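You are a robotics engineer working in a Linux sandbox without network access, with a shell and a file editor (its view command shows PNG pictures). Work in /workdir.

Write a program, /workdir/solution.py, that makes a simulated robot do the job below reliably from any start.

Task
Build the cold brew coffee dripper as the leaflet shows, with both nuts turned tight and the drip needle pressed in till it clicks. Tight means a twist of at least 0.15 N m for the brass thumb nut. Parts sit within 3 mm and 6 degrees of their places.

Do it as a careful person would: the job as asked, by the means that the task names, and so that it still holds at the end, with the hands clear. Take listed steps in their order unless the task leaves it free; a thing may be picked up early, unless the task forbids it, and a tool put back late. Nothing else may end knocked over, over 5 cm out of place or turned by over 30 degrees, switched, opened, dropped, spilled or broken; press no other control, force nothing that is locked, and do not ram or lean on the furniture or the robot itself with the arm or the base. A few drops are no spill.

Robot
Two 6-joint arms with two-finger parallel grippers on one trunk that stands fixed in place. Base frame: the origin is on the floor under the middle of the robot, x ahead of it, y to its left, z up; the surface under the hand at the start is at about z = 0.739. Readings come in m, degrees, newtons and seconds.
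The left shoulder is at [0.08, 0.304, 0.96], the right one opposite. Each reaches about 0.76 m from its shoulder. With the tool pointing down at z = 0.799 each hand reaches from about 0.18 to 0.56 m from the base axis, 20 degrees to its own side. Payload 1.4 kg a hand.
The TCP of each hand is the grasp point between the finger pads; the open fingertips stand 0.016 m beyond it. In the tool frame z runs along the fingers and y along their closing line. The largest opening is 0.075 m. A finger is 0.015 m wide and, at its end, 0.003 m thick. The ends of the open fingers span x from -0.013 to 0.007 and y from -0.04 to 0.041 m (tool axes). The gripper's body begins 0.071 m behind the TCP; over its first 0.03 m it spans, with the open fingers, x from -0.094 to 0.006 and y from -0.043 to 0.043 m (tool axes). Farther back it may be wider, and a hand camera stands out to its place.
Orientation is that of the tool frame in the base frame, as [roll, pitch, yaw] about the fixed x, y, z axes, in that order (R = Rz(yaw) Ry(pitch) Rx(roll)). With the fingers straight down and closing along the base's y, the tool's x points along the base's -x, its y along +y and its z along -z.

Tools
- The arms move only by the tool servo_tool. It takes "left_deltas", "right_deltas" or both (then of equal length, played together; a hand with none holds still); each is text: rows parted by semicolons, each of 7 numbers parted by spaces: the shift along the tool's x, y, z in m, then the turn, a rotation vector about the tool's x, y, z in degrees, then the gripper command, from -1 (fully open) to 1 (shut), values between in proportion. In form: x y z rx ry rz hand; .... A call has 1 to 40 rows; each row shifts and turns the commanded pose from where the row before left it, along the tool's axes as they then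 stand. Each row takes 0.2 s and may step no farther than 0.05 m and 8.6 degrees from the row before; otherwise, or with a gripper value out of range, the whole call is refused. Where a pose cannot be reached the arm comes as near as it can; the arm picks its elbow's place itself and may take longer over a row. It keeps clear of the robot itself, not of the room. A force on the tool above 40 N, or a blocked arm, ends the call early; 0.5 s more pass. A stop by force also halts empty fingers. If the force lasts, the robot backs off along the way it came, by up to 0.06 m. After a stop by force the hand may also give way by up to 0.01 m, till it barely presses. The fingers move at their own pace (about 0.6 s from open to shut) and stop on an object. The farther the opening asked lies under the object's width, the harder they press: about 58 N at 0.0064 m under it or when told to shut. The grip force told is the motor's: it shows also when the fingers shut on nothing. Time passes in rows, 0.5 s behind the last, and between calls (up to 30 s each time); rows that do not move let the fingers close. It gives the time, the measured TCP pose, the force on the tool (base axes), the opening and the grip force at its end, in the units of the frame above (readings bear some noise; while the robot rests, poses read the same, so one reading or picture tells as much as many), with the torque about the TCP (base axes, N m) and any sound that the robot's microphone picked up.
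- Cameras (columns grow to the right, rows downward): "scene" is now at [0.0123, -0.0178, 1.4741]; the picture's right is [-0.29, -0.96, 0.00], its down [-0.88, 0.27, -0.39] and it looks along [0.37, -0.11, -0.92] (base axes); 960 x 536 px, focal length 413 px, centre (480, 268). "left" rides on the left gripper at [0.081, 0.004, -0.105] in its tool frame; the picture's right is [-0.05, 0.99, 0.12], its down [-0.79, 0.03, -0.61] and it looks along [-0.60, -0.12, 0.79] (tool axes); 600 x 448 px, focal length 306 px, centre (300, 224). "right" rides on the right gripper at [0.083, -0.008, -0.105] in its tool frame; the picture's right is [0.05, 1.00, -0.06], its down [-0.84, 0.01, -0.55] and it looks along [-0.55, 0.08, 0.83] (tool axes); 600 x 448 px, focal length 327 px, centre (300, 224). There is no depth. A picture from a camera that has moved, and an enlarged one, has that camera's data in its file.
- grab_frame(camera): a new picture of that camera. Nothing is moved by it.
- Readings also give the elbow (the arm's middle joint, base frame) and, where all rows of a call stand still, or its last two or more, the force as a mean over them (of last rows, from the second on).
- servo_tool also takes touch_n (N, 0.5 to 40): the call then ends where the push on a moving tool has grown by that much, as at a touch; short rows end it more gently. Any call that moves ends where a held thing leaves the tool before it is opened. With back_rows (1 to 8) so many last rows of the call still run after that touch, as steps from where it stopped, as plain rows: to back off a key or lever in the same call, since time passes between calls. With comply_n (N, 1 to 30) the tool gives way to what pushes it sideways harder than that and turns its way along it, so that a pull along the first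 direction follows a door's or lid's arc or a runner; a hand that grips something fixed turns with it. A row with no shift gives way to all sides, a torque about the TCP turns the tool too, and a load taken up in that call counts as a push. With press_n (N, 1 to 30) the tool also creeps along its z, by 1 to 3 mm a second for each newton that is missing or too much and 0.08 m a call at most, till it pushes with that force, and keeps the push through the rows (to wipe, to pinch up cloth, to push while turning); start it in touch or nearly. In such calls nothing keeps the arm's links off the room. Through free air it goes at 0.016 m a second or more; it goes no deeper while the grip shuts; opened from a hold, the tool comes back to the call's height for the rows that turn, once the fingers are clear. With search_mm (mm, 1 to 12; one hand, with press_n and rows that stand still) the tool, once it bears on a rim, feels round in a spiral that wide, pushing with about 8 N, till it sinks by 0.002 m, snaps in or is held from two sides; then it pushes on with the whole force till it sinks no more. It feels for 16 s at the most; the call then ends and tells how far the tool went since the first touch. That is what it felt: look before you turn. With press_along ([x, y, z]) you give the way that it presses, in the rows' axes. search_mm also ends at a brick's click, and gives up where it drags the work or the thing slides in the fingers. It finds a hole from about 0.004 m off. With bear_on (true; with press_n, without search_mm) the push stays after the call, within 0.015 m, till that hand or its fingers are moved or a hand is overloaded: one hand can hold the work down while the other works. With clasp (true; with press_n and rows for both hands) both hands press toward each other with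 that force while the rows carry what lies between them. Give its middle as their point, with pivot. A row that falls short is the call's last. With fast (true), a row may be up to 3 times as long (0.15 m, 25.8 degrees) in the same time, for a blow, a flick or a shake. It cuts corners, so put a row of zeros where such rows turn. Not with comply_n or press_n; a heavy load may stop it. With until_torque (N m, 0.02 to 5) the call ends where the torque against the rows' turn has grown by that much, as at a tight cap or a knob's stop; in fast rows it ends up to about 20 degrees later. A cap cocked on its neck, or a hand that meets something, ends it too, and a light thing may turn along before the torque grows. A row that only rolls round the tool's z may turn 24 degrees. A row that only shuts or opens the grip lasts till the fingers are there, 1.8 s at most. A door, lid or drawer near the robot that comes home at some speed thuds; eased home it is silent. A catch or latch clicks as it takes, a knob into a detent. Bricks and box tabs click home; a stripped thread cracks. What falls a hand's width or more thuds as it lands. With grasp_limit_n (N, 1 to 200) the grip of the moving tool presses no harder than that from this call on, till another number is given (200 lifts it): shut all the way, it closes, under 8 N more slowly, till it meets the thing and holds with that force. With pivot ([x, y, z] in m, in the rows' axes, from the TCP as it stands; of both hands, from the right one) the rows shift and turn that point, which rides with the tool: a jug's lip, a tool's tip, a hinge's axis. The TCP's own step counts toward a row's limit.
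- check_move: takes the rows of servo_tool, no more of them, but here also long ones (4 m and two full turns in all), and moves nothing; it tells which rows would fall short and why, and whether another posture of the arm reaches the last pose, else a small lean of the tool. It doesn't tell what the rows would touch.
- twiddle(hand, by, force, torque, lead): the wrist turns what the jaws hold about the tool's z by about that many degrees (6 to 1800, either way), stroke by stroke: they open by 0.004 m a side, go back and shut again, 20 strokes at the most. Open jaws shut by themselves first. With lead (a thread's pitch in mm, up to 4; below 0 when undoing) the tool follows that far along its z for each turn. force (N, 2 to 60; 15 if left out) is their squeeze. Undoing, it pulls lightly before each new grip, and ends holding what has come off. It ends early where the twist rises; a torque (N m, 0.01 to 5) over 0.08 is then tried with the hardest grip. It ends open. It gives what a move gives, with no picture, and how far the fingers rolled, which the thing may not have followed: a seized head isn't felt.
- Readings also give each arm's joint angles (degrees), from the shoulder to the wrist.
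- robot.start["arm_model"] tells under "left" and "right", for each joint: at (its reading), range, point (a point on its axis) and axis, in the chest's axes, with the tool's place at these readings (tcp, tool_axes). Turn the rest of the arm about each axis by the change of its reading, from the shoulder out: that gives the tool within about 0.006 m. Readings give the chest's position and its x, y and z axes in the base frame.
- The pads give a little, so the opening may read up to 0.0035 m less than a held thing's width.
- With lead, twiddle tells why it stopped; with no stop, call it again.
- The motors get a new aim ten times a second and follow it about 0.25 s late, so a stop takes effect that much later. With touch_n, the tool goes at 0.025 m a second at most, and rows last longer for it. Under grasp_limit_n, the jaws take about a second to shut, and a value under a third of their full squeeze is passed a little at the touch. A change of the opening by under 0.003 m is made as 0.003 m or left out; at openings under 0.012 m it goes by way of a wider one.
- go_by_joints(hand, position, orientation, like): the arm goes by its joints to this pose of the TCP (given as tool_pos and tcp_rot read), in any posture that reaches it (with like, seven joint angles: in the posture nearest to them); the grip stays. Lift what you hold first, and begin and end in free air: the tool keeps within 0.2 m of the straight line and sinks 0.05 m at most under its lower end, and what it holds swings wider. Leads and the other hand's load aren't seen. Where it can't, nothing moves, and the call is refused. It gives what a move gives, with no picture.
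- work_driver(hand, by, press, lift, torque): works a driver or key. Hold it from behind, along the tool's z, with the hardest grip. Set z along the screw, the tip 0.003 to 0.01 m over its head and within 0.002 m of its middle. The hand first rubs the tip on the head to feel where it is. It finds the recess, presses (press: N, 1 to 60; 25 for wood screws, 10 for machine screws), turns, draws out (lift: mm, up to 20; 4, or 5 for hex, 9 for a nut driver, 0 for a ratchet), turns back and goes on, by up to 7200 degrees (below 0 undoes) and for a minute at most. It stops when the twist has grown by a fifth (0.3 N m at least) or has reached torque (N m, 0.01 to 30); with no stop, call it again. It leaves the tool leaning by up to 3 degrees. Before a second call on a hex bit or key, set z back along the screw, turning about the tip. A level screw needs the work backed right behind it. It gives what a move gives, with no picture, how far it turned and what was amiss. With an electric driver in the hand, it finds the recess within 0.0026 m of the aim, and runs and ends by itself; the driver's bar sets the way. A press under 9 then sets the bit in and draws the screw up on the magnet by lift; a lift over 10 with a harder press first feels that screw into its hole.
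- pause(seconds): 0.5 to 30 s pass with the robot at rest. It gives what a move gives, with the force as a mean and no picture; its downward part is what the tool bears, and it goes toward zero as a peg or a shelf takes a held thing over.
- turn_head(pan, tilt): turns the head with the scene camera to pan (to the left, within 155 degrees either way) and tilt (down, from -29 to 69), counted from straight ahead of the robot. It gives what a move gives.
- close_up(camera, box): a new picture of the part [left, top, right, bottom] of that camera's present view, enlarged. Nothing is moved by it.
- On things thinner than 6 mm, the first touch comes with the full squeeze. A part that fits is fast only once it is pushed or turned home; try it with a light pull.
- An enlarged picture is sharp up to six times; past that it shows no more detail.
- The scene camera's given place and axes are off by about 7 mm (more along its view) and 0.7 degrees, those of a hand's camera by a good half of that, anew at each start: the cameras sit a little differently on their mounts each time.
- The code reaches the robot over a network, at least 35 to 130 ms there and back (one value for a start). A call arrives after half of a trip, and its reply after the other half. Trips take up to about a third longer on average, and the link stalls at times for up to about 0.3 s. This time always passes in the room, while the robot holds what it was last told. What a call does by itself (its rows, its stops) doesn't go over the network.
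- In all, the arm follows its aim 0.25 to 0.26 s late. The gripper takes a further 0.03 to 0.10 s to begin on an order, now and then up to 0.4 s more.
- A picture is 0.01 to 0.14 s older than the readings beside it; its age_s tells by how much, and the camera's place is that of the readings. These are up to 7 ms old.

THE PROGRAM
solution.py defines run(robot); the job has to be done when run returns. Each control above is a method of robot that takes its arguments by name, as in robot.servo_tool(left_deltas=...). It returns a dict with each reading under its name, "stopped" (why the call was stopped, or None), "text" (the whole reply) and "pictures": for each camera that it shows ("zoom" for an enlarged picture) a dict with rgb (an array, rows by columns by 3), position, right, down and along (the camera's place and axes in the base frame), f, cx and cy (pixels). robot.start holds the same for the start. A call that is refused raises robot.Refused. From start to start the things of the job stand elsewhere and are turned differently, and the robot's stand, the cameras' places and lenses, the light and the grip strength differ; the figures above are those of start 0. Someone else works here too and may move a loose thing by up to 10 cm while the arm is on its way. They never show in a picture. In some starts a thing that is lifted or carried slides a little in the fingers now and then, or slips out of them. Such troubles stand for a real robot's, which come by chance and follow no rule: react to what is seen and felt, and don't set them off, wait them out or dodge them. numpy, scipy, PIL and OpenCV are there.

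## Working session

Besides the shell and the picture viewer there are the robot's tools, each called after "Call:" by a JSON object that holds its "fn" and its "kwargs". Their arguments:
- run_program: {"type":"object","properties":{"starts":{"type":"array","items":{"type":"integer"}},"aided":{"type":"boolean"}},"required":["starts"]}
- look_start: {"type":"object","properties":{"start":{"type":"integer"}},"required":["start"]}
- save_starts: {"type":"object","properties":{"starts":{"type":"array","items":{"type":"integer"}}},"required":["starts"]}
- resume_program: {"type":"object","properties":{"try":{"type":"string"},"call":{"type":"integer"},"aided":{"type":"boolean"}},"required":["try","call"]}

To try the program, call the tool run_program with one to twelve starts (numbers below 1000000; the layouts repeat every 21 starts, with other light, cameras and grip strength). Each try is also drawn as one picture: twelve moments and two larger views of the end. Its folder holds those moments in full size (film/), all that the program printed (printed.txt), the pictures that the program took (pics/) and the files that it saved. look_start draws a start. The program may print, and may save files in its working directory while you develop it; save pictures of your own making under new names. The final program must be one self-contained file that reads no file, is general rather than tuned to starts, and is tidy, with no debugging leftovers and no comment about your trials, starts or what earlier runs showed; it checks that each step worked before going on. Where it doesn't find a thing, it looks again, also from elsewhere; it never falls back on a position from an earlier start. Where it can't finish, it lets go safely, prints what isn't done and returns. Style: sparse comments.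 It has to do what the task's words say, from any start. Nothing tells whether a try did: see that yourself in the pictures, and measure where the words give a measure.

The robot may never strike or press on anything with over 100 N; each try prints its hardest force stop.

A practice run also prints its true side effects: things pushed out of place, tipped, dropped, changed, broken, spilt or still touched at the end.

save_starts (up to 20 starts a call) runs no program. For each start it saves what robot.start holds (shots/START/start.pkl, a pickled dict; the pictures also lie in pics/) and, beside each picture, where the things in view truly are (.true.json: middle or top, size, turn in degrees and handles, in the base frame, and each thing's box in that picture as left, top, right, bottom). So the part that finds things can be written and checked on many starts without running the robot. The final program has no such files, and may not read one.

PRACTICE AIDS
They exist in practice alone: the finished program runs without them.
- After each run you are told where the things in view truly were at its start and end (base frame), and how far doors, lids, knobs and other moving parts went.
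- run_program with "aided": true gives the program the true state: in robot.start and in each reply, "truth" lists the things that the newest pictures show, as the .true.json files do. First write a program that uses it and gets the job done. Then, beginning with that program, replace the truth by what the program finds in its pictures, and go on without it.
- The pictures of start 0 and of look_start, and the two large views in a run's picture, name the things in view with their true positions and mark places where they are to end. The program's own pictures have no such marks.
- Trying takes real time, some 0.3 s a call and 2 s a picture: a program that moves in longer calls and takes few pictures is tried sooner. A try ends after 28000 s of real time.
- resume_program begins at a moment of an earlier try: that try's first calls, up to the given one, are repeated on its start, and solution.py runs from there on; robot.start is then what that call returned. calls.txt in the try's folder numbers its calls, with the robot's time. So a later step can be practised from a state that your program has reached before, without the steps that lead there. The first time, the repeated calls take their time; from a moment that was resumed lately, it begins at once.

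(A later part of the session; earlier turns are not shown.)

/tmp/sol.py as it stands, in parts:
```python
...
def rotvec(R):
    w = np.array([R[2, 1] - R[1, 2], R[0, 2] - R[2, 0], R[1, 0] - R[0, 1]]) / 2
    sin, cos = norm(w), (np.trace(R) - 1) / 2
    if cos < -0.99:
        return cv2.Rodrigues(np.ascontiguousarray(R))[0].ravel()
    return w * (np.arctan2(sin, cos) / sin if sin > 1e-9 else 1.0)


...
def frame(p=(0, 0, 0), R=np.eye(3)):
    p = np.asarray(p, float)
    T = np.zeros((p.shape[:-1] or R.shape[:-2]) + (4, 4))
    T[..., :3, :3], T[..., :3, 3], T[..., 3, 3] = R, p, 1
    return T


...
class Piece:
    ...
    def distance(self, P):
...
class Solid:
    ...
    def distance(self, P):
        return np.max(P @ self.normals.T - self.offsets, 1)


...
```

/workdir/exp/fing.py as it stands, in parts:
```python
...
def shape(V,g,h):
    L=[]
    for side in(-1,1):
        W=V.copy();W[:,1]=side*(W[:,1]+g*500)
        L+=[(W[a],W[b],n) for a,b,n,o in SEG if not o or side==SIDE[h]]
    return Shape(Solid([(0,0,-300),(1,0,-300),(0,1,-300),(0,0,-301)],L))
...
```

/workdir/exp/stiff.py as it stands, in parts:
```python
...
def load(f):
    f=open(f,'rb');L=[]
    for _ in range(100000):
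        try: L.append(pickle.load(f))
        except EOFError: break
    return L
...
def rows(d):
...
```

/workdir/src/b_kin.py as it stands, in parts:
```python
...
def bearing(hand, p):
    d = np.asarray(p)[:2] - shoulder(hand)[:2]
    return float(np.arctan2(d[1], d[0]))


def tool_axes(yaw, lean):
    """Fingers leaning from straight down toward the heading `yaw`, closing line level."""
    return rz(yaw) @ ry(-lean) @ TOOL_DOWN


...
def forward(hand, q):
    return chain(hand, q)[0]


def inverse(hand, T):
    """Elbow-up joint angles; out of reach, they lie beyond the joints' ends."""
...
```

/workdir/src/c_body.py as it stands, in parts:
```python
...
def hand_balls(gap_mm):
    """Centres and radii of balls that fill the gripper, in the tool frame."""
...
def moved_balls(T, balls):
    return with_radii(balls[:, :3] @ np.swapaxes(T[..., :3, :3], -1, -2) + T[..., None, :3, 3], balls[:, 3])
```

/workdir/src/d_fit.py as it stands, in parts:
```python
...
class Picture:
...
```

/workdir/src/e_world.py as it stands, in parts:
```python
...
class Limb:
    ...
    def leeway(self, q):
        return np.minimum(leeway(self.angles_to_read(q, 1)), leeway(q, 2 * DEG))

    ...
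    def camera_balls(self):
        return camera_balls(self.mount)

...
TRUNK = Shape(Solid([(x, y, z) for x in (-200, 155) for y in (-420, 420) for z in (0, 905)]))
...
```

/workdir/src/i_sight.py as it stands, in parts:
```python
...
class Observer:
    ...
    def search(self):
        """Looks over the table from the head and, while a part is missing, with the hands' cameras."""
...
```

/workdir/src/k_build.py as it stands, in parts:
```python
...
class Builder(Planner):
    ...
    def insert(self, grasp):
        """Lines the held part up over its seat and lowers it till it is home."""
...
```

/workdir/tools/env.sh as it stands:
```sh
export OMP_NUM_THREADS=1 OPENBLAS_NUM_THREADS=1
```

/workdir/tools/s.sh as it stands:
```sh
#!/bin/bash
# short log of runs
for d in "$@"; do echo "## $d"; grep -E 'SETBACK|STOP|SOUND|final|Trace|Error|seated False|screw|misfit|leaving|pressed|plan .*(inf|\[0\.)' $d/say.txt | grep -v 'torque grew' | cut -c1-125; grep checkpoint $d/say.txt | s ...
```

```bash
cd /workdir && tools/s.sh runs/041_start* | cut -c1-130; tail -42 runs/041_start429/say.txt | grep -v review | cut -c1-160
```

```text
## runs/041_start420
39/83/95 SETBACK forced drop cup [0.4 0.16 0.86] 0
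41/85/96 SETBACK Stopped('dropped')
147/228/276 SETBACK forced drop long [0.51 0.12 0.93] 0
149/230/277 SETBACK Stopped('dropped')
323/478/618 SETBACK forced drop short [0.55 0.07 0.9 ] 0
325/480/619 SETBACK Stopped('dropped')
360/525/693 plan short 17.6 left [-23. 60. 64. 42. 6. 21.] lean 15 15 [0.07 1. 0. 0.4 0.03 0.75]
441/655/891 screw right lean 16 sweep 148
450/671/908 SETBACK forced drop nut [0.57 -0.37 0.86] 0
452/673/910 SETBACK Stopped('dropped')
482/710/976 screw right lean 0 sweep 232
492/734/1001 SOUND heard: thud
493/735/1002 SETBACK forced drop flask [0.47 -0. 0.97] 0
495/737/1004 SETBACK Stopped('dropped')
561/835/1176   pressed [-0.44 0.39 0.68] [0. 0.1 0.8] [-0. 0.11 0.47 2.29 0.01 0.09]
562/836/1184   pressed [-1.24 1.95 -0.6 ] [4.4 -6.4 8.8] [-0. 0.37 0.68 5.21 -0.04 0.19]
563/837/1193   pressed [-2.94 5.38 -2.21] [1.2 -0.5 8.4] [-0. 0.64 0.89 8.11 -0.11 0.26]
564/839/1201 SOUND heard: snap
564/839/1201   pressed [-3.32 5.18 -3.7 ] [2.4 -3.4 14.3] [-0. 0.9 1.11 10.47 -0.31 0.36]
580/875/1245 SETBACK forced drop lid [0.34 0.25 0.87] 0
582/877/1246 SETBACK Stopped('dropped')
620/942/1334 == final 17 real 1334 cpu 106 {'servo_tool': 1039, 'turn_head': 1, 'pause': 5, 'grab_frame': 11, 'close_up': 147
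29/66/77 == checkpoint 0 s 0.9291 table 0.7378 real 77 cpu 1
137/207/257 == checkpoint 3 s 0.9308 table 0.7394 real 257 c
568/842/1212 == checkpoint 16 s 0.9310 table 0.7399 real 121
621/942/1335 truth s 0.935 [0.34, -0.094, 0.751] 158 needle [0 0.] [216 316.6]; nut [72 -1.] [239.6 255.6]; nut [-73 1.] [239.6 25
## runs/041_start422
38/79/90 SETBACK forced drop cup [0.51 -0.26 0.89] 0
40/81/91 SETBACK Stopped('dropped')
86/142/154 SETBACK forced drop beaker [0.42 0.19 0.91] 0
88/143/156 SETBACK Stopped('dropped')
214/317/378 SOUND heard: thud
215/318/378 SETBACK forced drop shelf [0.36 -0.09 0.93] 0
217/320/380 SETBACK Stopped('dropped')
353/506/648 SOUND heard: thud
354/508/649 SETBACK forced drop short [0.48 0.12 0.96] 0
356/509/650 SETBACK Stopped('dropped')
387/553/726 SETBACK Setback('the dripper leans')
392/561/742 leaving short 9.21 True
401/575/783 SETBACK Setback('the dripper leans')
406/583/803 leaving short 11.7 True
415/598/846 SETBACK Setback('the dripper leans')
420/606/867 plan dish 3.05 right [47. 22. 86. 43. 9. 15.] lean 30.8 31 [0. 0. 1. 0.36 0.06 0.93]
432/626/914 leaving short 14.2 True
441/641/960 SETBACK Setback('the dripper leans')
447/655/989 plan dish 3.41 right [49. 29. 75. 53. 0. 0.] lean 23.5 24 [0. 0. 1. 0.36 0.06 0.93]
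458/674/1034 leaving short 16.6 True
467/689/1082 SETBACK Setback('the dripper leans')
473/702/1113 leaving short 18 False
499/742/1199 SETBACK Setback('the dripper leans')
504/750/1212 leaving short 18 False
547/806/1356 SETBACK Setback('the dripper leans')
547/806/1356 == final 10 real 1356 cpu 103 {'servo_tool': 1054, 'turn_head': 1, 'pause': 22, 'grab_frame': 9, 'close_up': 124
29/64/75 == checkpoint 0 s 1.0148 table 0.7430 real 75 cpu 1
146/219/253 == checkpoint 3 s 1.0180 table 0.7430 real 253 c
345/492/634 == checkpoint 10 s 1.0168 table 0.7429 real 634 
548/806/1357 truth s 1.020 [0.36, 0.052, 0.757] -87 dish [-1 0.] [183.3 202 ]; filter [0 0.] [130.4 181.4]; glass [0 0.] [126.5 19
## runs/041_start423
61/107/129 STOP stopped in row 5 (left hand): the held thing left the tool; the commanded pose is now the measured one
63/108/130 SETBACK Stopped('stopped in row 5 (left hand): the held thing left the tool; the commanded pose is now the measure
106/165/196 SETBACK forced drop funnel [0.56 0.07 0.85] 0
108/166/197 SETBACK Stopped('dropped')
198/282/351 SETBACK Setback('the long has shifted in the fingers')
201/286/354 leaving long 2.6 True
230/318/401 SETBACK forced drop shelf [0.38 0.05 0.91] 0
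232/319/402 SETBACK Stopped('dropped')
276/381/475 SETBACK forced drop amber [0.43 0.38 0.95] 0
278/382/476 SETBACK Stopped('dropped')
289/388/497 plan amber 23.6 left [17. 37. 105. 39. 0. -42.] lean 0 15 [0.98 0.19 0. 0.23 0.06 0.76]
310/450/560 STOP stopped in row 7 (right hand): the held thing left the tool; the commanded pose is now the measured one
312/452/561 SETBACK Stopped('stopped in row 7 (right hand): the held thing left the tool; the commanded pose is now the measu
341/514/637 SETBACK Astray("the amber isn't to be seen")
370/584/727 SETBACK Astray("the amber isn't to be seen")
398/652/800 SETBACK Stopped('the arm fell short')
517/808/1053 SETBACK forced drop short [0.52 0.42 0.92] 0
519/810/1055 SETBACK Stopped('dropped')
599/913/1225 screw left lean 16 sweep 128
620/944/1282 SETBACK Astray("the dripper isn't where it was")
624/952/1316 SOUND heard: thud, thud, thud
632/952/1324 leaving nut 3.49 True
635/959/1335 SETBACK Astray("the dripper isn't where it was")
647/968/1355 leaving nut 5.99 True
650/975/1367 SETBACK Astray("the dripper isn't where it was")
662/984/1387 leaving nut 6.06 False
676/1017/1434 SETBACK Astray("the dripper isn't where it was")
688/1026/1453 leaving nut 6.07 False
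702/1058/1500 SETBACK Astray("the dripper isn't where it was")
714/1067/1521 leaving nut 6.07 False
734/1107/1578 SOUND heard: thud
735/1108/1580 SOUND heard: thud, thud
737/1108/1583   seated False [0. 0.22 0. ] 0.179
747/1125/1601 SETBACK Astray('the nut is no longer where it was')
761/1147/1626 SETBACK Astray('the nut is no longer where it was')
775/1170/1652 SETBACK Astray('the nut is no longer where it was')
775/1170/1652 == final 13 real 1652 cpu 221 {'servo_tool': 1127, 'turn_head': 1, 'pause': 36, 'grab_frame': 34, 'close_up': 1
29/64/75 == checkpoint 0 s 0.9287 table 0.7400 real 75 cpu 1
145/213/254 == checkpoint 3 s 0.9309 table 0.7398 real 254 c
599/913/1225 == checkpoint 13 s 0.9305 table 0.7404 real 122
776/1170/1652 truth s 0.935 [0.414, 0.225, 0.752] -99 dish [-1 1.] [184 202.1]; filter [-1 -0.] [131.6 180.7]; glass [-1 -0.] [127
## runs/041_start429
38/74/82 SETBACK Stopped('the arm fell short')
42/77/85 SETBACK Stopped('the arm fell short')
46/81/88 SETBACK Stopped('the arm fell short')
50/84/90 SETBACK Stopped('the arm fell short')
54/88/93 SETBACK Stopped('the arm fell short')
58/92/95 SETBACK Stopped('the arm fell short')
78/109/114 SETBACK Stopped('the arm fell short')
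84/114/117 SETBACK Stopped('the arm fell short')
84/114/117 == final 0 real 117 cpu 16 {'servo_tool': 54, 'turn_head': 1, 'pause': 5, 'grab_frame': 10, 'close_up': 10, 'go_by
29/64/74 == checkpoint 0 s 1.0510 table 0.7456 real 74 cpu 1
29/64/74 == checkpoint 0 s 1.0510 table 0.7456 real 74 cpu 1
85/114/118 truth s 1.060 [0.489, 0.151, 0.761] 175
15/37/49     sight#2 base,shelf,shelf,short,dish,nut,nut 0.87 0.86/1915 z2 11 d [-0.92 -0.73 0.81]
17/41/52     sight#3 nut 0.86 0.97/61 z2 1 d [-1.21 -2.54 -0.26]
19/44/55     sight#4 base,shelf,shelf,short,short,dish,funnel,nut 0.89 0.84/1958 z2 5 d [-1.32 1.57 1.45]
22/51/60     sight#5 shelf,shelf,nut,nut 0.86 0.87/617 z2 8 d [-2.8 -3.55 -0.03]
24/54/62     sight#6 shelf,base,shelf,dish,nut,nut 0.90 0.87/952 z2 4 d [0.41 0.21 -0.48]
28/60/72     sight#7 base,shelf,shelf,long,long,dish,short,short 0.86 0.84/1793 z2 3 d [-0.63 0.49 -0.42]
29/64/74 == checkpoint 0 s 1.0510 table 0.7456 real 74 cpu 14 {'servo_tool': 38, 'turn_head': 1, 'pause': 1, 'grab_frame': 9, 'close_up': 4}
29/64/74    truth s 1.060 [0.489, 0.151, 0.761] 175
29/64/75 plan cup 3.84 left [29. 4. 151. 25. -0. 49.] lean 0 0 home
32/68/79     sight#8 cup 0.77 0.77/356 0.80/229 z2 6 d [0.26 -2.15 1.2 ]
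38/74/82 SETBACK Stopped('the arm fell short')
42/77/85 SETBACK Stopped('the arm fell short')
46/81/88 SETBACK Stopped('the arm fell short')
50/84/90 SETBACK Stopped('the arm fell short')
54/88/93 SETBACK Stopped('the arm fell short')
58/92/95 SETBACK Stopped('the arm fell short')
68/97/105 plan cup 7.51 left [-1. -1. 158. 26. 31. 95.] lean 31 31 home
71/102/109     sight#9 cup 0.76 0.77/354 0.79/92 z2 2 d [-0.18 0.27 -0.52]
78/109/114 SETBACK Stopped('the arm fell short')
84/114/117 SETBACK Stopped('the arm fell short')
84/114/117 == final 0 real 117 cpu 16 {'servo_tool': 54, 'turn_head': 1, 'pause': 5, 'grab_frame': 10, 'close_up': 10, 'go_by_joints': 10}
85/114/118    truth s 1.060 [0.489, 0.151, 0.761] 175
```

```bash
cd /workdir && . tools/env.sh && cat > exp/txt.py <<'E'
import sys,pickle,re
f=open(sys.argv[1]+'/log.pkl','rb');a,b=int(sys.argv[2]),int(sys.argv[3])
while True:
    try: n,name,kw,d=pickle.load(f)
    except EOFError: break
    if a<=n<=b:
        h=kw.get('hand') or ('right' if 'right_deltas' in kw else 'left')
        print(n,name,h,kw.get(h+'_deltas','').count(';')+1,d.get(h+'_tool_pos'),d.get(h+'_joint angles'),[l[:330] for l in d['text'].splitlines() if re.search('reach|short|stopped',l)])
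E
python exp/txt.py runs/041_start429 29 43; python exp/txt.py runs/041_start429 68 80; python exp/txt.py runs/041_start423 392 399; cat src/c_body.py src/b_kin.py
```

```text
29 servo_tool right 16 [0.1622, -0.5376, 1.012] [-66.5, 4.8, 0.0, 92.0, 80.8, 91.0, 2.7] []
30 servo_tool left 13 [0.2203, 0.358, 0.8188] [-30.3, -5.8, 0.0, 149.5, 33.9, 90.7, 48.7] []
31 close_up left 1 None None []
32 close_up left 1 None None []
33 servo_tool left 2 [0.2224, 0.3553, 0.8201] [-29.4, -6.6, 0.0, 149.8, 33.8, 90.7, 49.6] []
34 servo_tool left 9 [0.222, 0.3548, 0.8195] [-29.3, -6.5, 0.0, 149.9, 33.8, 90.7, 49.7] ["left hand out of reach, approached as far as the arm can: row 1 (row 1: the arm would meet the robot's body; short by 0.01 m and 1.0 degrees)"]
35 go_by_joints right 1 [0.1624, -0.5378, 1.012] [-66.5, 4.8, 0.0, 92.0, 80.8, 90.9, 2.7] []
36 servo_tool left 3 [0.222, 0.3548, 0.8195] [-29.3, -6.5, 0.0, 149.9, 33.8, 90.7, 49.7] []
37 servo_tool left 2 [0.222, 0.3548, 0.8195] [-29.3, -6.5, 0.0, 149.9, 33.8, 90.7, 49.7] ["left hand out of reach, approached as far as the arm can: row 1 (row 1: the arm would meet the robot's body; short by 0.004 m and 1.0 degrees)"]
38 go_by_joints right 1 [0.1625, -0.5378, 1.012] [-66.5, 4.8, 0.0, 92.0, 80.8, 90.9, 2.7] []
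39 pause left 1 [0.222, 0.3548, 0.8195] [-29.3, -6.5, 0.0, 149.9, 33.8, 90.7, 49.7] []
40 go_by_joints right 1 [0.1625, -0.5378, 1.012] [-66.5, 4.8, 0.0, 92.0, 80.8, 90.9, 2.7] []
41 servo_tool left 12 [0.222, 0.3548, 0.8195] [-29.3, -6.5, 0.0, 149.9, 33.8, 90.7, 49.7] ["left hand out of reach, approached as far as the arm can: row 1 (row 1: the arm would meet the robot's body; short by 0.013 m and 4.0 degrees)"]
42 go_by_joints right 1 [0.1625, -0.5378, 1.012] [-66.5, 4.8, 0.0, 92.0, 80.8, 90.9, 2.7] []
43 pause left 1 [0.222, 0.3548, 0.8195] [-29.3, -6.5, 0.0, 149.9, 33.8, 90.7, 49.7] []
68 close_up left 1 None None []
69 servo_tool left 12 [0.2237, 0.3273, 0.821] [7.4, -11.4, 0.0, 154.2, 40.7, 120.7, 102.5] []
70 close_up left 1 None None []
71 close_up left 1 None None []
72 servo_tool left 2 [0.224, 0.327, 0.8206] [7.6, -11.4, 0.0, 154.3, 40.5, 120.8, 102.9] []
73 servo_tool left 9 [0.2281, 0.3337, 0.807] [4.9, -9.0, 0.0, 156.6, 33.3, 120.8, 99.6] ["left hand out of reach, approached as far as the arm can: row 2 (row 2: the arm would meet the robot's body; short by 0.005 m and 0.0 degrees)"]
74 go_by_joints right 1 [0.1625, -0.5378, 1.012] [-66.5, 4.8, 0.0, 91.9, 80.8, 90.9, 2.7] []
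75 servo_tool left 3 [0.2304, 0.3344, 0.8064] [4.6, -8.9, 0.0, 156.7, 32.2, 120.8, 98.8] []
76 servo_tool left 3 [0.2304, 0.3327, 0.808] [5.1, -9.0, 0.0, 156.2, 33.2, 120.9, 99.2] ["left hand out of reach, approached as far as the arm can: row 1 (row 1: the arm would meet the robot's body; short by 0.007 m and 1.0 degrees)"]
77 go_by_joints left 1 [0.2301, 0.3327, 0.8084] [5.1, -8.9, 0.0, 156.1, 33.6, 120.8, 99.4] []
78 go_by_joints right 1 [0.1625, -0.5378, 1.012] [-66.5, 4.8, 0.0, 91.9, 80.8, 90.9, 2.7] []
79 pause left 1 [0.2301, 0.3327, 0.8084] [5.1, -8.9, 0.0, 156.1, 33.6, 120.8, 99.4] []
80 go_by_joints left 1 [0.2301, 0.3327, 0.8084] [5.1, -8.9, 0.0, 156.1, 33.6, 120.8, 99.4] []
392 servo_tool right 14 [0.3089, -0.1604, 1.0305] [42.6, -12.5, 0.0, 108.1, 61.6, 100.8, -52.8] []
393 grab_frame left 1 None None []
394 servo_tool right 15 [0.6212, -0.1249, 1.0664] [16.8, 44.1, 0.0, 34.9, 51.2, 88.9, 2.4] []
395 grab_frame left 1 None None []
396 servo_tool right 23 [0.0412, 0.0397, 1.0266] [90.7, 3.3, 0.0, 91.3, 61.8, 85.4, 1.8] ["right hand out of reach, approached as far as the arm can: row 20 (row 20: the arm would meet the robot's body; short by 0.011 m and 2.0 degrees)"]
397 go_by_joints left 1 [0.1749, 0.5084, 1.0149] [-60.8, 6.6, 0.0, 90.7, 87.3, 92.2, 6.5] []
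398 go_by_joints right 1 [0.0414, 0.0394, 1.0264] [90.7, 3.3, 0.0, 91.3, 61.9, 85.5, 1.8] []
399 pause left 1 [0.1749, 0.5084, 1.0149] [-60.8, 6.6, 0.0, 90.7, 87.3, 92.2, 6.5] []
from c_shapes import *


# ---------------------------------------------------------------- the robot's own body

OPEN, EMPTY = 0.075, 0.5 * MM
TIPS, PADS = np.array([0, 0, 0.016]), np.array([-0.003, 0, 0.008])
FINGER_FRONT = 5.3
# Sections of a finger in mm: z, x of its back edge, y of its inner and of its outer face.
FINGER = np.array([(16, -7, 0, 3.2), (2, -19.3, 0, 5.8), (-10, -30.2, 0.3, 8), (-21.6, -40.8, 1, 12.5),
                   (-39.7, -60, 2.2, 19.7), (-54, -96, 3.2, 24.5), (-64, -96, 3.5, 24.5)])
FINGER_LINES = [((5.3, 3.4, 15.2), (5.4, 7.9, -10.2), 14), ((5.4, 7.9, -10.2), (6.1, 22.8, -47.5), 16),
                ((-7.7, 0.4, 14.8), (-16.7, 0.3, 4.8), 4), ((-16.7, 0.3, 4.8), (-44.4, 2.2, -25.5), 16),
                ((5.5, 0.6, 16.3), (5.6, 1.8, 16.4), 3), ((4, 3.8, -52.8), (-12, 3.8, -52.8), 6)]
CROSSBAR = ((7.3, -30, -63.9), (6.1, -15, -62.6), 8)


def finger_shape(side):
    def section(z, back, inner, outer):
        return [(x, side * y, z) for x in (FINGER_FRONT + 0.7, back - 0.7) for y in (inner - 0.3, outer + 0.7)]
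    return Shape(*[Solid(section(*FINGER[a]) + section(*FINGER[b])) for a, b in ((0, 2), (2, 4), (4, 5), (5, 6))])


def finger_outline(hand, gap):
    """The edges of both fingers that the hand's own camera sees."""
    lines = []
    for side in (-1, 1):
        for a, b, count in FINGER_LINES + [CROSSBAR] * (side == SIDE[hand]):
            lines.append((*[(x, side * (y + gap / 2 / MM), z) for x, y, z in (a, b)], count))
    return Shape(Solid(CARRIAGE.corners / MM - (0, 0, 10), lines))


FINGERS = {side: finger_shape(side) for side in (-1, 1)}
CARRIAGE = Shape(Solid([(x, y, z) for x in (-94, 6) for y in (-45, 45) for z in (-92, -63)]))


@lru_cache(None)
def hand_balls(gap_mm):
    """Centres and radii of balls that fill the gripper, in the tool frame."""
    balls = []
    for z in (15, 11, 6, 0, -7, -15, -24, -34, -44, -55):
        back, inner, outer = (np.interp(-z, -FINGER[:, 0], FINGER[:, k]) for k in (1, 2, 3))
        r = (outer - inner) / 2
        for x in np.linspace(FINGER_FRONT - r, back + r, 2 + int((FINGER_FRONT - back - 2 * r) / max(6, 1.3 * r))):
            balls += [(x, side * (gap_mm / 2 + inner + r), z, r) for side in (-1, 1)]
    balls += [(x, y, -78, 16) for x in (-80, -56, -32, -8) for y in (-36, -12, 12, 36)]
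    balls += [(-44, 0, z, 31) for z in (-110, -140, -170, -195)] + [(-70, 0, -102, 22)]
    return np.array(balls) * MM


FINGER_BALLS, LINK_BALLS = len(hand_balls(0)) - 21, 12


def camera_balls(mount):
    """Balls that fill a hand camera and its stalk, in the tool frame."""
    housing = mount[:3, 3] - 0.028 * mount[:3, 2]
    stalk = np.linspace((-0.012, 0, -0.127), housing, 10)[:-1]
    return np.vstack([np.c_[stalk, np.full(len(stalk), 0.008)], np.r_[housing, 0.02]])


def with_radii(centres, radii):
    return np.concatenate([centres, np.broadcast_to(radii, centres.shape[:-1])[..., None]], -1)


def link_balls(points, axes):
    """Balls that fill the wrist, the forearm and the upper arm."""
    lift, elbow, bend, wrist = np.moveaxis(points, -2, 0)[1:5]
    centres = np.stack([wrist + 0.06 * axes[..., 4, :], (bend + wrist) / 2 + 0.04 * axes[..., 4, :],
                        *np.linspace(bend, elbow, 7), *np.linspace(elbow, lift, 6)[1:4]], -2)
    return with_radii(centres, np.r_[0.038, 0.04, np.full(10, 0.046)])


def moved_balls(T, balls):
    return with_radii(balls[:, :3] @ np.swapaxes(T[..., :3, :3], -1, -2) + T[..., None, :3, 3], balls[:, 3])
from a_geom import *


# ---------------------------------------------------------------- kinematics

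SIDE = {'left': 1, 'right': -1}
TOOL_DOWN = np.diag([-1.0, 1.0, -1.0])
WRIST_TO_TCP = np.array([0.044, 0.0, 0.1663])
UPPER_ARM, FOREARM, FOREARM_RISE = 0.264, np.hypot(0.245, 0.06), np.arctan2(0.06, 0.245)
JOINT_LOW = np.array([-140, -88, 15, -88, -88, -118]) * DEG
JOINT_HIGH = np.array([140, 118, 175, 88, 88, 118]) * DEG


def shoulder(hand):
    return np.array([0.06, 0.3 * SIDE[hand], 0.96])


def bearing(hand, p):
    d = np.asarray(p)[:2] - shoulder(hand)[:2]
    return float(np.arctan2(d[1], d[0]))


def tool_axes(yaw, lean):
    """Fingers leaning from straight down toward the heading `yaw`, closing line level."""
    return rz(yaw) @ ry(-lean) @ TOOL_DOWN


def chain(hand, q):
    """Tool pose, and a point on and the direction of each joint's axis; q may be a stack of postures."""
    q = np.moveaxis(q, -1, 0)
    Z = rz(q[0])
    lift = shoulder(hand) + 0.02 * Z[..., 0]
    elbow = lift + UPPER_ARM * (Z @ ry(q[1]))[..., 2]
    bend = elbow + Z @ ry(q[1] + q[2] - np.pi / 2) @ (0.245, 0, 0.06)
    B = Z @ ry(q[1] + q[2] + q[3] - np.pi)
    wrist = bend - 0.074 * B[..., 2]
    R = B @ rx(q[4]) @ rz(q[5]) @ TOOL_DOWN
    points = np.stack([lift - 0.02 * Z[..., 0], lift, elbow, bend, wrist, wrist], -2)
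    axes = np.stack([Z[..., 2], Z[..., 1], Z[..., 1], Z[..., 1], B[..., 0], -R[..., 2]], -2)
    return frame(wrist + R @ WRIST_TO_TCP, R), points, axes


def forward(hand, q):
    return chain(hand, q)[0]


def inverse(hand, T):
    """Elbow-up joint angles; out of reach, they lie beyond the joints' ends."""
    R = T[..., :3, :3]
    x, y, z = np.moveaxis(T[..., :3, 3] - R @ WRIST_TO_TCP - shoulder(hand), -1, 0)
    q1 = np.arctan2(y, x)
    M = rz(-q1) @ R @ TOOL_DOWN
    pitch = np.arctan2(M[..., 0, 2], M[..., 2, 2])
    q5 = -np.arcsin(np.clip(M[..., 1, 2], -1, 1))
    q6 = np.arctan2(M[..., 1, 0], M[..., 1, 1])
    out = np.hypot(x, y) - 0.02 + 0.074 * np.sin(pitch)
    up = z + 0.074 * np.cos(pitch)
    cos = (out ** 2 + up ** 2 - UPPER_ARM ** 2 - FOREARM ** 2) / (2 * UPPER_ARM * FOREARM)
    fold = np.arccos(np.clip(cos, -1, 1))
    q2 = np.arctan2(out, up) - np.arctan2(FOREARM * np.sin(fold), UPPER_ARM + FOREARM * np.cos(fold))
    q3 = fold + FOREARM_RISE
    return np.stack([q1, q2, q3, pitch + np.pi - q2 - q3, q5, q6], -1)


def leeway(q, beyond=0.0):
    """How far the joints are from their ends; a nearly straight elbow counts threefold."""
    return np.min(np.minimum((q + beyond - JOINT_LOW) / (1, 1, 3, 1, 1, 1), JOINT_HIGH + beyond - q), -1)
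```

```bash
cd /workdir && ls -t exp | head -30; ls runs/036_start302 runs/037_start302 runs/039_start323; for f in $(grep -l check_move exp/*.py); do echo "#### $f"; head -40 $f; done | cut -c1-220 | head -120
```

```text
txt.py
drop.py
slips.py
res.py
jl.py
tser.py
t.py
mock.py
det2.py
selfb.py
selfa.py
selfc.py
fallback_035.py
top.py
blk.py
reach.py
svr.py
cal6.py
cmp.py
__pycache__
t2.py
cal5.py
calrun.py
replay.py
rd.py
main.py
why.py
leaf2.py
detall.py
leaf.py
runs/036_start302:
calls.txt
film
film.png
printed.txt
solution.py

runs/037_start302:
calls.txt
film
film.png
pics
printed.txt
selfc.pkl
solution.py

runs/039_start323:
calls.txt
film
film.png
pics
printed.txt
solution.py
#### exp/selfc.py
import sys; sys.path.insert(0,'/workdir/src')
from b_kin import *
import pickle,time
def run(robot):
    r=robot.start;rng=np.random.default_rng(0);out=[];t0=time.time()
    for n in range(3000):
        if time.time()-t0>150: break
        h=('left','right')[n%2]
        roll,pitch,yaw=np.radians(r[h+'_tcp_rot']);now=frame(r[h+'_tool_pos'],rz(yaw)@ry(pitch)@rx(roll))
        b=rng.uniform(-85,85)*DEG;z=rng.uniform(.77,1.15);R=tool_axes(b+rng.normal(0,25)*DEG,rng.uniform(-10,95)*DEG)@rz(rng.normal(0,50)*DEG*(rng.uniform()<.5))
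        T=frame([(*(shoulder(h)+d*heading(b))[:2],z) for d in np.arange(.62,.08,-.008)],R);q=inverse(h,T);k=np.flatnonzero(leeway(q)>1*DEG)
        if len(k)<8: continue
        k=max(np.split(k,np.flatnonzero(np.diff(k)>1)+1),key=len)[-24:]
        q0=inverse(h,now);rows=[];poses=list(forward(h,np.linspace(q0,q[k[0]],4)[1:-1]))+list(T[k])
        for P in poses:
            D=inv(now)@P;now=P;rows.append(' '.join('%.5f'%v for v in (*D[:3,3],*(rotvec(D[:3,:3])/DEG),0)))
        try: txt=robot.check_move(**{h+'_deltas':'; '.join(rows)})['text']
        except robot.Refused as e: txt='REFUSED '+str(e)
        out.append((h,np.array(poses),txt))
    pickle.dump((out,{h:(r[h+'_tool_pos'],r[h+'_tcp_rot'],{k:v for k,v in r['pictures'][h].items() if k!='rgb'}) for h in SIDE}),open('selfc.pkl','wb'));print(len(out))
```

```bash
cd /workdir && . tools/env.sh && cat exp/selfa.py exp/selfb.py | cut -c1-260; timeout 200 python exp/selfb.py | tail -30 | cut -c1-200
```

```text
import sys; sys.path.insert(0,'/workdir/src')
from g_plan import *
import pickle,re,collections
np.set_printoptions(precision=3,suppress=True,linewidth=200)
out,st=pickle.load(open('runs/037_start302/selfc.pkl','rb'))
mount={}
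for h,(p,rr,pic) in st.items():
    roll,pitch,yaw=np.radians(rr);mount[h]=inv(frame(p,rz(yaw)@ry(pitch)@rx(roll)))@frame(pic['position'],np.array([pic['right'],pic['down'],pic['along']]).T)
D=[]
for h,P,txt in out:
    m=re.search(r'short: row ([\d, ]+)\(row \d+: ([^;]*)',txt)
    bad=[int(x)-1 for x in m.group(1).split(',')] if m else []
    D.append((h,P,bad,m.group(2) if m else txt[:40]))
if __name__=='__main__':
    print(collections.Counter(re.sub(r'[\d.]+','#',d[3]) for d in D).most_common(12))
    for h,P,bad,why in [d for d in D if d[2] and d[2][0]>3][:45]:
        T=P[bad[0]];q=inverse(h,T);cb=moved_balls(T,camera_balls(mount[h]));hb=moved_balls(T,hand_balls(37))
        print(h[0],why[14:40],(q/DEG).round(),'cam',(cb[-1,:3]-shoulder(h))*(1,SIDE[h],1),'trunk %.3f %.3f'%((TRUNK.distance(cb[:,:3])-cb[:,3]).min(),(TRUNK.distance(hb[:,:3])-hb[:,3]).min()))
from selfa import *
def seg(P,a,b):
    t=np.clip(np.sum((P-a[:,None])*(b-a)[:,None],-1)/np.sum((b-a)**2,-1)[:,None],0,1)
    return np.linalg.norm(P-a[:,None]-t[...,None]*(b-a)[:,None],axis=-1)
def feat(h,T):
    T=T[None];q=inverse(h,T);_,pts,ax=chain(h,q);row=[]
    for b in (moved_balls(T,camera_balls(mount[h])),moved_balls(T,hand_balls(37)),link_balls(pts,ax)[:,:3]):
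        c,r=b[...,:3],b[...,3]
        row+=[(TRUNK.distance(c[0])-r[0]).min(),(seg(c,pts[:,0]-UP*.1,pts[:,0])-r).min(),(seg(c,pts[:,1],pts[:,2])-r).min()]
    return np.r_[np.array(row)*1000,T[0,:3,3]*(1000,1000*SIDE[h],1000),q[0]/DEG]
F=np.array([feat(h,blend(P[bad[0]-1],P[bad[0]],.5)) for h,P,bad,why in D if bad and bad[0]>3 and 'body' in why])
G=np.array([feat(h,P[k]) for h,P,bad,why in D for k in [(bad[0] if bad else len(P))-1] if k>2])
F=F[F[:,9]>200];G=G[G[:,9]>200]
print('free minima',np.percentile(G[:,:9],[0,1,3],axis=0).round())
R=np.array([0,38,36,5,38,36,-5,30,30])
m=(F[:,:9]-R).min(1);print(len(F),np.percentile(m,[0,5,25,50,75,90,95,100]).round())
for k in np.argsort(-m)[:16]: print(F[k].round())
for j in range(9): print(j,np.sort(F[(F[:,:9]-R).argmin(1)==j,j]).round()[::2])
free minima [[-60.  17.  18. -24.  57.  45. -34.  46.  40.]
 [-49.  30.  22. -14.  66.  53. -18.  51.  40.]
 [-37.  35.  26.  -1.  75.  63.  -1.  58.  41.]]
173 [-60. -42. -16.  -7.  -0.   5.  11.  15.]
[ 15. 127. 126.  23. 130. 132.  73. 147. 114. 229. 252. 792. -19.  -3. 154.  22.  -7. -46.]
[ 18. 114. 113.  19. 150. 148.  61. 160. 124. 229. 208. 787. -35.   3. 151.  18.  -2. -35.]
[ 19. 135. 121.  19. 220. 202.  75. 232. 173. 224. 114. 809.  50.  11. 134.  29.   2.  19.]
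[ 32.  68.  55.  18. 129. 123.  87. 178. 139. 208. 335. 820.  22.  -2. 147.  38.  -0.  29.]
[ 71.  56.  49.  77. 110. 101. 227. 186. 156. 203. 352. 996.  53. -61. 141.  62. -39. -38.]
[  12.   63.   49.  121.  103.   95.  142.   87.   83.  211.  194. 1031.  -27.  -84.  163.   21.   80.   10.]
[  23.   65.   48.  128.  115.  107.  164.  109.  100.  220.  210. 1039.  -33.  -78.  158.   28.   82.   19.]
[ 13. 134. 157.  17. 121. 103.  33.  86.  61. 233. 184. 775.   7.   6. 169. -17.  45.  50.]
[ 113.  407.  333.   28.  362.  251.    6.  298.  203.  383. -147.  804.   65.   57.  113.  -71.  -32.   20.]
[ 11. 106. 105.  16. 143. 143.  51. 154. 120. 234. 382. 789. -39.   2. 153.  18.   6. -41.]
[ 10. 179. 194.  18. 262. 221.  45. 232. 173. 233.  12. 771.  58.  22. 134.  -0.   3.   7.]
[ 56. 169. 174.  14. 134. 116.  32.  87.  62. 222. 113. 802. -22.   7. 168. -29. -53. -50.]
[ 29. 101.  82.  14. 190. 179.  77. 230. 172. 208. 165. 824.  45.   9. 134.  40.   0.  12.]
[ 38. 154. 145.  14. 169. 170.  58. 190. 146. 205. 460. 791.  55.   8. 144.  24.   3.  53.]
[ 14. 100.  86.  13. 169. 162.  76. 201. 154. 214. 185. 816.  41.   4. 141.  34.   1.  22.]
[  8.  49.  46.  14. 105.  89. 109. 130. 106. 205. 232. 861.  32. -36. 157.  38. -15. -34.]
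0 [-60. -51. -48. -46. -45. -37. -36. -35. -33. -29. -28. -26. -22. -21. -21. -20. -16. -15. -15. -14. -12. -11. -11.  -9.  -8.  -8.  -7.  -6.  -6.  -4.  -4.  -2.  -1.  -0.   1.   2.   5.   5.  10.
  12.]
1 [38.]
2 [16. 19. 20. 22. 22. 24. 25. 26. 26. 27. 27. 28. 29. 29. 30. 30. 31. 31. 31. 32. 33. 33. 34. 34. 35. 35. 36. 36. 36. 40. 41. 48.]
3 [-24. -18. -13.  -3.  -1.   4.   5.   7.  10.  13.  14.  17.  19.]
4 []
5 []
6 [-3.]
7 []
8 []
```

```bash
cd /workdir && ls runs/041_start429/film
```

```text
00_0s.png
01_10s.png
02_34s.png
03_48s.png
04_60s.png
05_68s.png
06_78s.png
07_84s.png
08_97s.png
09_102s.png
10_108s.png
11_114s.png
```

View /workdir/runs/041_start429/film.png

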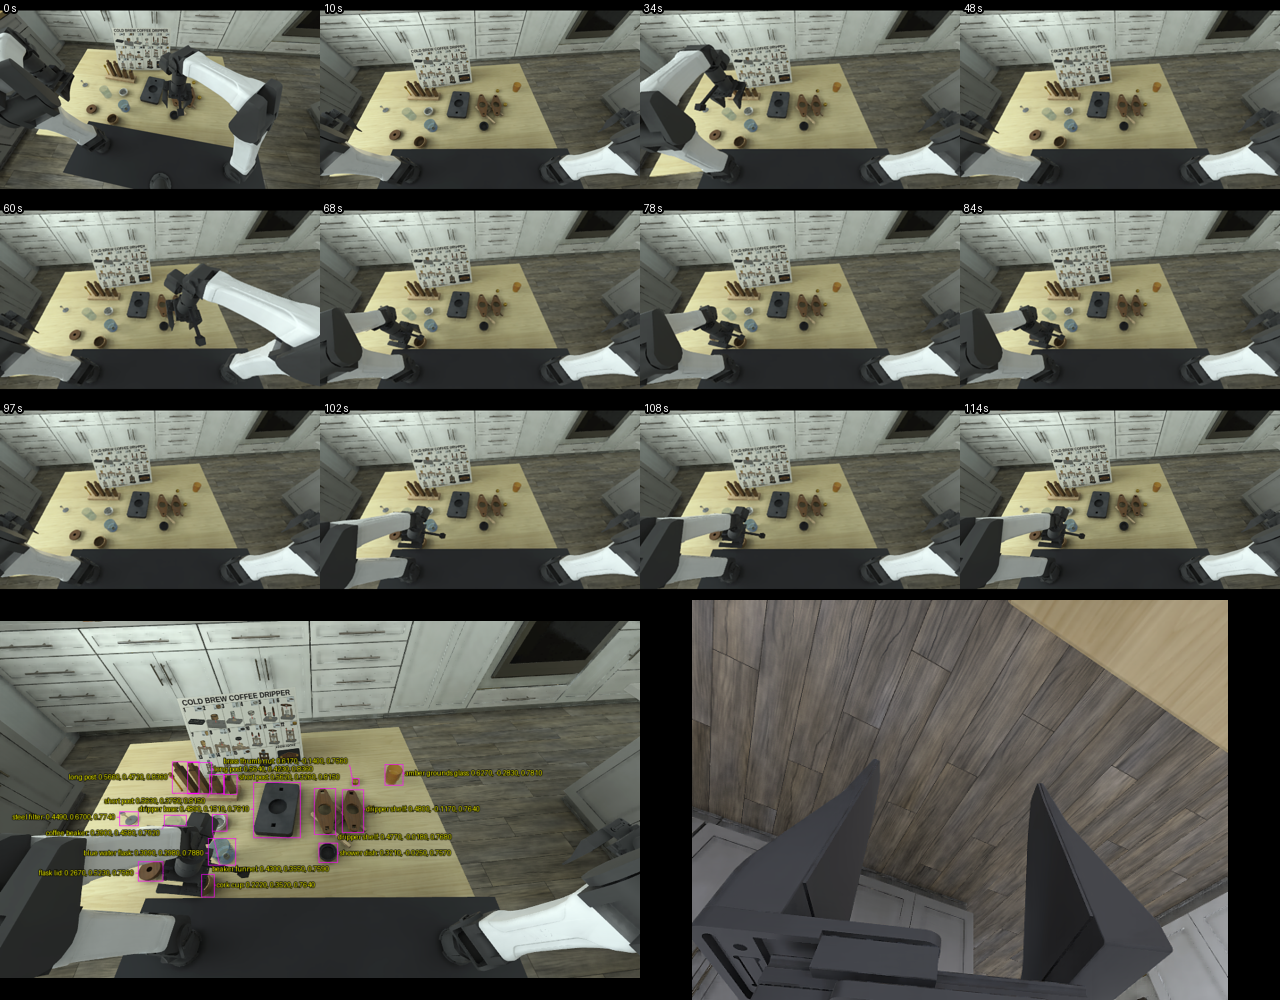

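```bash
cd /workdir && . tools/env.sh && cat > exp/selfd.py <<'E'
import sys; sys.path.insert(0,'/workdir/src')
from e_world import *
import pickle,time
def run(robot):
    r=robot.start;rng=np.random.default_rng(int(r['left_tool_pos'][0]*1e4));out=[];t0=time.time()
    for n in range(6000):
        if time.time()-t0>170: break
        h=('left','right')[n%2]
        roll,pitch,yaw=np.radians(r[h+'_tcp_rot']);now=frame(r[h+'_tool_pos'],rz(yaw)@ry(pitch)@rx(roll))
        balls=np.vstack([hand_balls(75),camera_balls(inv(now)@Picture(r['pictures'][h]).told)]) if n<2 else B[h]
        if n==0: B={}
        B[h]=balls
        y=SIDE[h]*rng.uniform(-.1,.62);z=rng.uniform(.76,.93);b=bearing(h,(.22,y))
        R=tool_axes(b+rng.normal(0,40)*DEG,rng.uniform(-20,45)*DEG)@rz(rng.uniform(-110,110)*DEG)
        T=frame([(x,y,z) for x in np.arange(.36,.1,-.003)],R);q=inverse(h,T)
        M=moved_balls(T,balls);d=(TRUNK.distance(M[...,:3].reshape(-1,3)).reshape(M.shape[:2])-M[...,3]).min(1)
        k=np.flatnonzero((leeway(q)>1*DEG)&(d<.045))
        if len(k)<10: continue
        k=np.split(k,np.flatnonzero(np.diff(k)>1)+1)[0][:26]
        q0=inverse(h,now);rows=[];poses=list(forward(h,np.linspace(q0,q[k[0]],4)[1:-1]))+list(T[k])
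        for P in poses:
            D=inv(now)@P;now=P;rows.append(' '.join('%.5f'%v for v in (*D[:3,3],*(rotvec(D[:3,:3])/DEG),-1)))
        try: txt=robot.check_move(**{h+'_deltas':'; '.join(rows)})['text']
        except robot.Refused as e: txt='REFUSED '+str(e)
        out.append((h,np.array(poses),txt))
    pickle.dump((out,{h:(r[h+'_tool_pos'],r[h+'_tcp_rot'],{k:v for k,v in r['pictures'][h].items() if k!='rgb'}) for h in SIDE}),open('selfc.pkl','wb'));print(len(out))
E
cp exp/selfd.py solution.py; timeout 60 python - <<'E'
import pickle,glob,solution,time
class R:
    start=pickle.load(open(glob.glob('shots/*/start.pkl')[0],'rb'));n=0
    class Refused(Exception):pass
    def check_move(s,**k):
        s.n+=1
        if s.n>50: print('ok');raise SystemExit
        return {'text':''}
solution.run(R())
E
```

```text
ok
```

Call:
{"fn": "run_program", "kwargs": {"starts": [429,302], "aided": true}}

```text
start 429: the program ran to its end; ended at 78 s after 927 calls; force stops 0; side effects: none; picture: runs/042_start429/film.png
truly, at the start (base frame, m): dripper base middle [0.489, 0.151, 0.761], turned 175.0 degrees; long post middle [0.564, 0.423, 0.836], turned 88.0 degrees; short post middle [0.563, 0.375, 0.815], turned -81.0 degrees; long post middle [0.566, 0.472, 0.836], turned -94.0 degrees; short post middle [0.562, 0.326, 0.815], turned -81.0 degrees; dripper shelf middle [0.477, -0.018, 0.768], turned 6.0 degrees; dripper shelf middle [0.48, -0.117, 0.764], turned -2.0 degrees; cork cup middle [0.222, 0.352, 0.764], turned 135.0 degrees; coffee beaker middle [0.39, 0.458, 0.792], turned 79.0 degrees; beaker funnel middle [0.43, 0.355, 0.759], turned -41.0 degrees; amber grounds glass middle [0.627, -0.283, 0.781], turned -32.0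 degrees; steel filter middle [0.449, 0.67, 0.774], turned 156.0 degrees; shower dish middle [0.321, -0.025, 0.757], turned -112.0 degrees; blue water flask middle [0.309, 0.298, 0.788], turned -23.0 degrees; flask lid middle [0.267, 0.523, 0.756], turned -157.0 degrees; brass thumb nut middle [0.617, -0.14, 0.756], turned -92.0 degrees
truly, at the end (base frame, m): dripper base middle [0.489, 0.151, 0.761], turned 175.0 degrees; long post middle [0.564, 0.423, 0.836], turned 88.0 degrees; short post middle [0.563, 0.375, 0.815], turned -81.0 degrees; long post middle [0.566, 0.472, 0.836], turned -94.0 degrees; short post middle [0.562, 0.326, 0.815], turned -81.0 degrees; dripper shelf middle [0.477, -0.018, 0.768], turned 6.0 degrees; dripper shelf middle [0.48, -0.117, 0.764], turned -2.0 degrees; cork cup middle [0.222, 0.352, 0.764], turned 135.0 degrees; coffee beaker middle [0.39, 0.458, 0.792], turned 79.0 degrees; beaker funnel middle [0.43, 0.355, 0.759], turned -41.0 degrees; amber grounds glass middle [0.627, -0.283, 0.781], turned -32.0 degrees; steel filter middle [0.449, 0.67, 0.774], turned 156.0 degrees; shower dish middle [0.321, -0.025, 0.757], turned -112.0 degrees; blue water flask middle [0.309, 0.298, 0.788], turned -23.0 degrees; flask lid middle [0.267, 0.523, 0.756], turned -157.0 degrees; brass thumb nut middle [0.617, -0.14, 0.756], turned -92.0 degrees
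927

start 302: the program ran to its end; ended at 83 s after 903 calls; force stops 0; side effects: none; picture: runs/042_start302/film.png
truly, at the start (base frame, m): dripper base middle [0.345, 0.289, 0.757], turned 2.0 degrees; long post middle [0.565, 0.423, 0.833], turned -98.0 degrees; short post middle [0.566, 0.373, 0.812], turned -79.0 degrees; long post middle [0.565, 0.472, 0.833], turned -8.0 degrees; short post middle [0.566, 0.324, 0.812], turned -100.0 degrees; dripper shelf middle [0.332, 0.026, 0.758], turned 5.0 degrees; dripper shelf middle [0.334, -0.084, 0.764], turned -5.0 degrees; cork cup middle [0.566, 0.238, 0.761], turned 109.0 degrees; coffee beaker middle [0.529, 0.168, 0.789], turned -148.0 degrees; beaker funnel middle [0.495, 0.586, 0.756], turned -107.0 degrees; amber grounds glass middle [0.448, 0.46, 0.777], turned 2.0 degrees; steel filter middle [0.301, 0.396, 0.77], turned -53.0 degrees; shower dish middle [0.64, 0.589, 0.753], turned -153.0 degrees; flask lid middle [0.588, 0.053, 0.752], turned 135.0 degrees; brass thumb nut middle [0.512, -0.064, 0.752], turned -74.0 degrees; brass thumb nut middle [0.495, -0.327, 0.752], turned 89.0 degrees
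truly, at the end (base frame, m): dripper base middle [0.345, 0.289, 0.757], turned 2.0 degrees; long post middle [0.565, 0.423, 0.833], turned -98.0 degrees; short post middle [0.566, 0.373, 0.812], turned -79.0 degrees; long post middle [0.565, 0.472, 0.833], turned -8.0 degrees; short post middle [0.566, 0.324, 0.812], turned -100.0 degrees; dripper shelf middle [0.332, 0.026, 0.758], turned 5.0 degrees; dripper shelf middle [0.334, -0.084, 0.764], turned -5.0 degrees; cork cup middle [0.566, 0.238, 0.761], turned 109.0 degrees; coffee beaker middle [0.529, 0.168, 0.789], turned -148.0 degrees; beaker funnel middle [0.495, 0.586, 0.756], turned -107.0 degrees; amber grounds glass middle [0.448, 0.46, 0.777], turned 2.0 degrees; steel filter middle [0.301, 0.396, 0.77], turned -53.0 degrees; shower dish middle [0.64, 0.589, 0.753], turned -153.0 degrees; flask lid middle [0.588, 0.053, 0.752], turned 135.0 degrees; brass thumb nut middle [0.512, -0.064, 0.752], turned -74.0 degrees; brass thumb nut middle [0.495, -0.327, 0.752], turned 89.0 degrees
903
```

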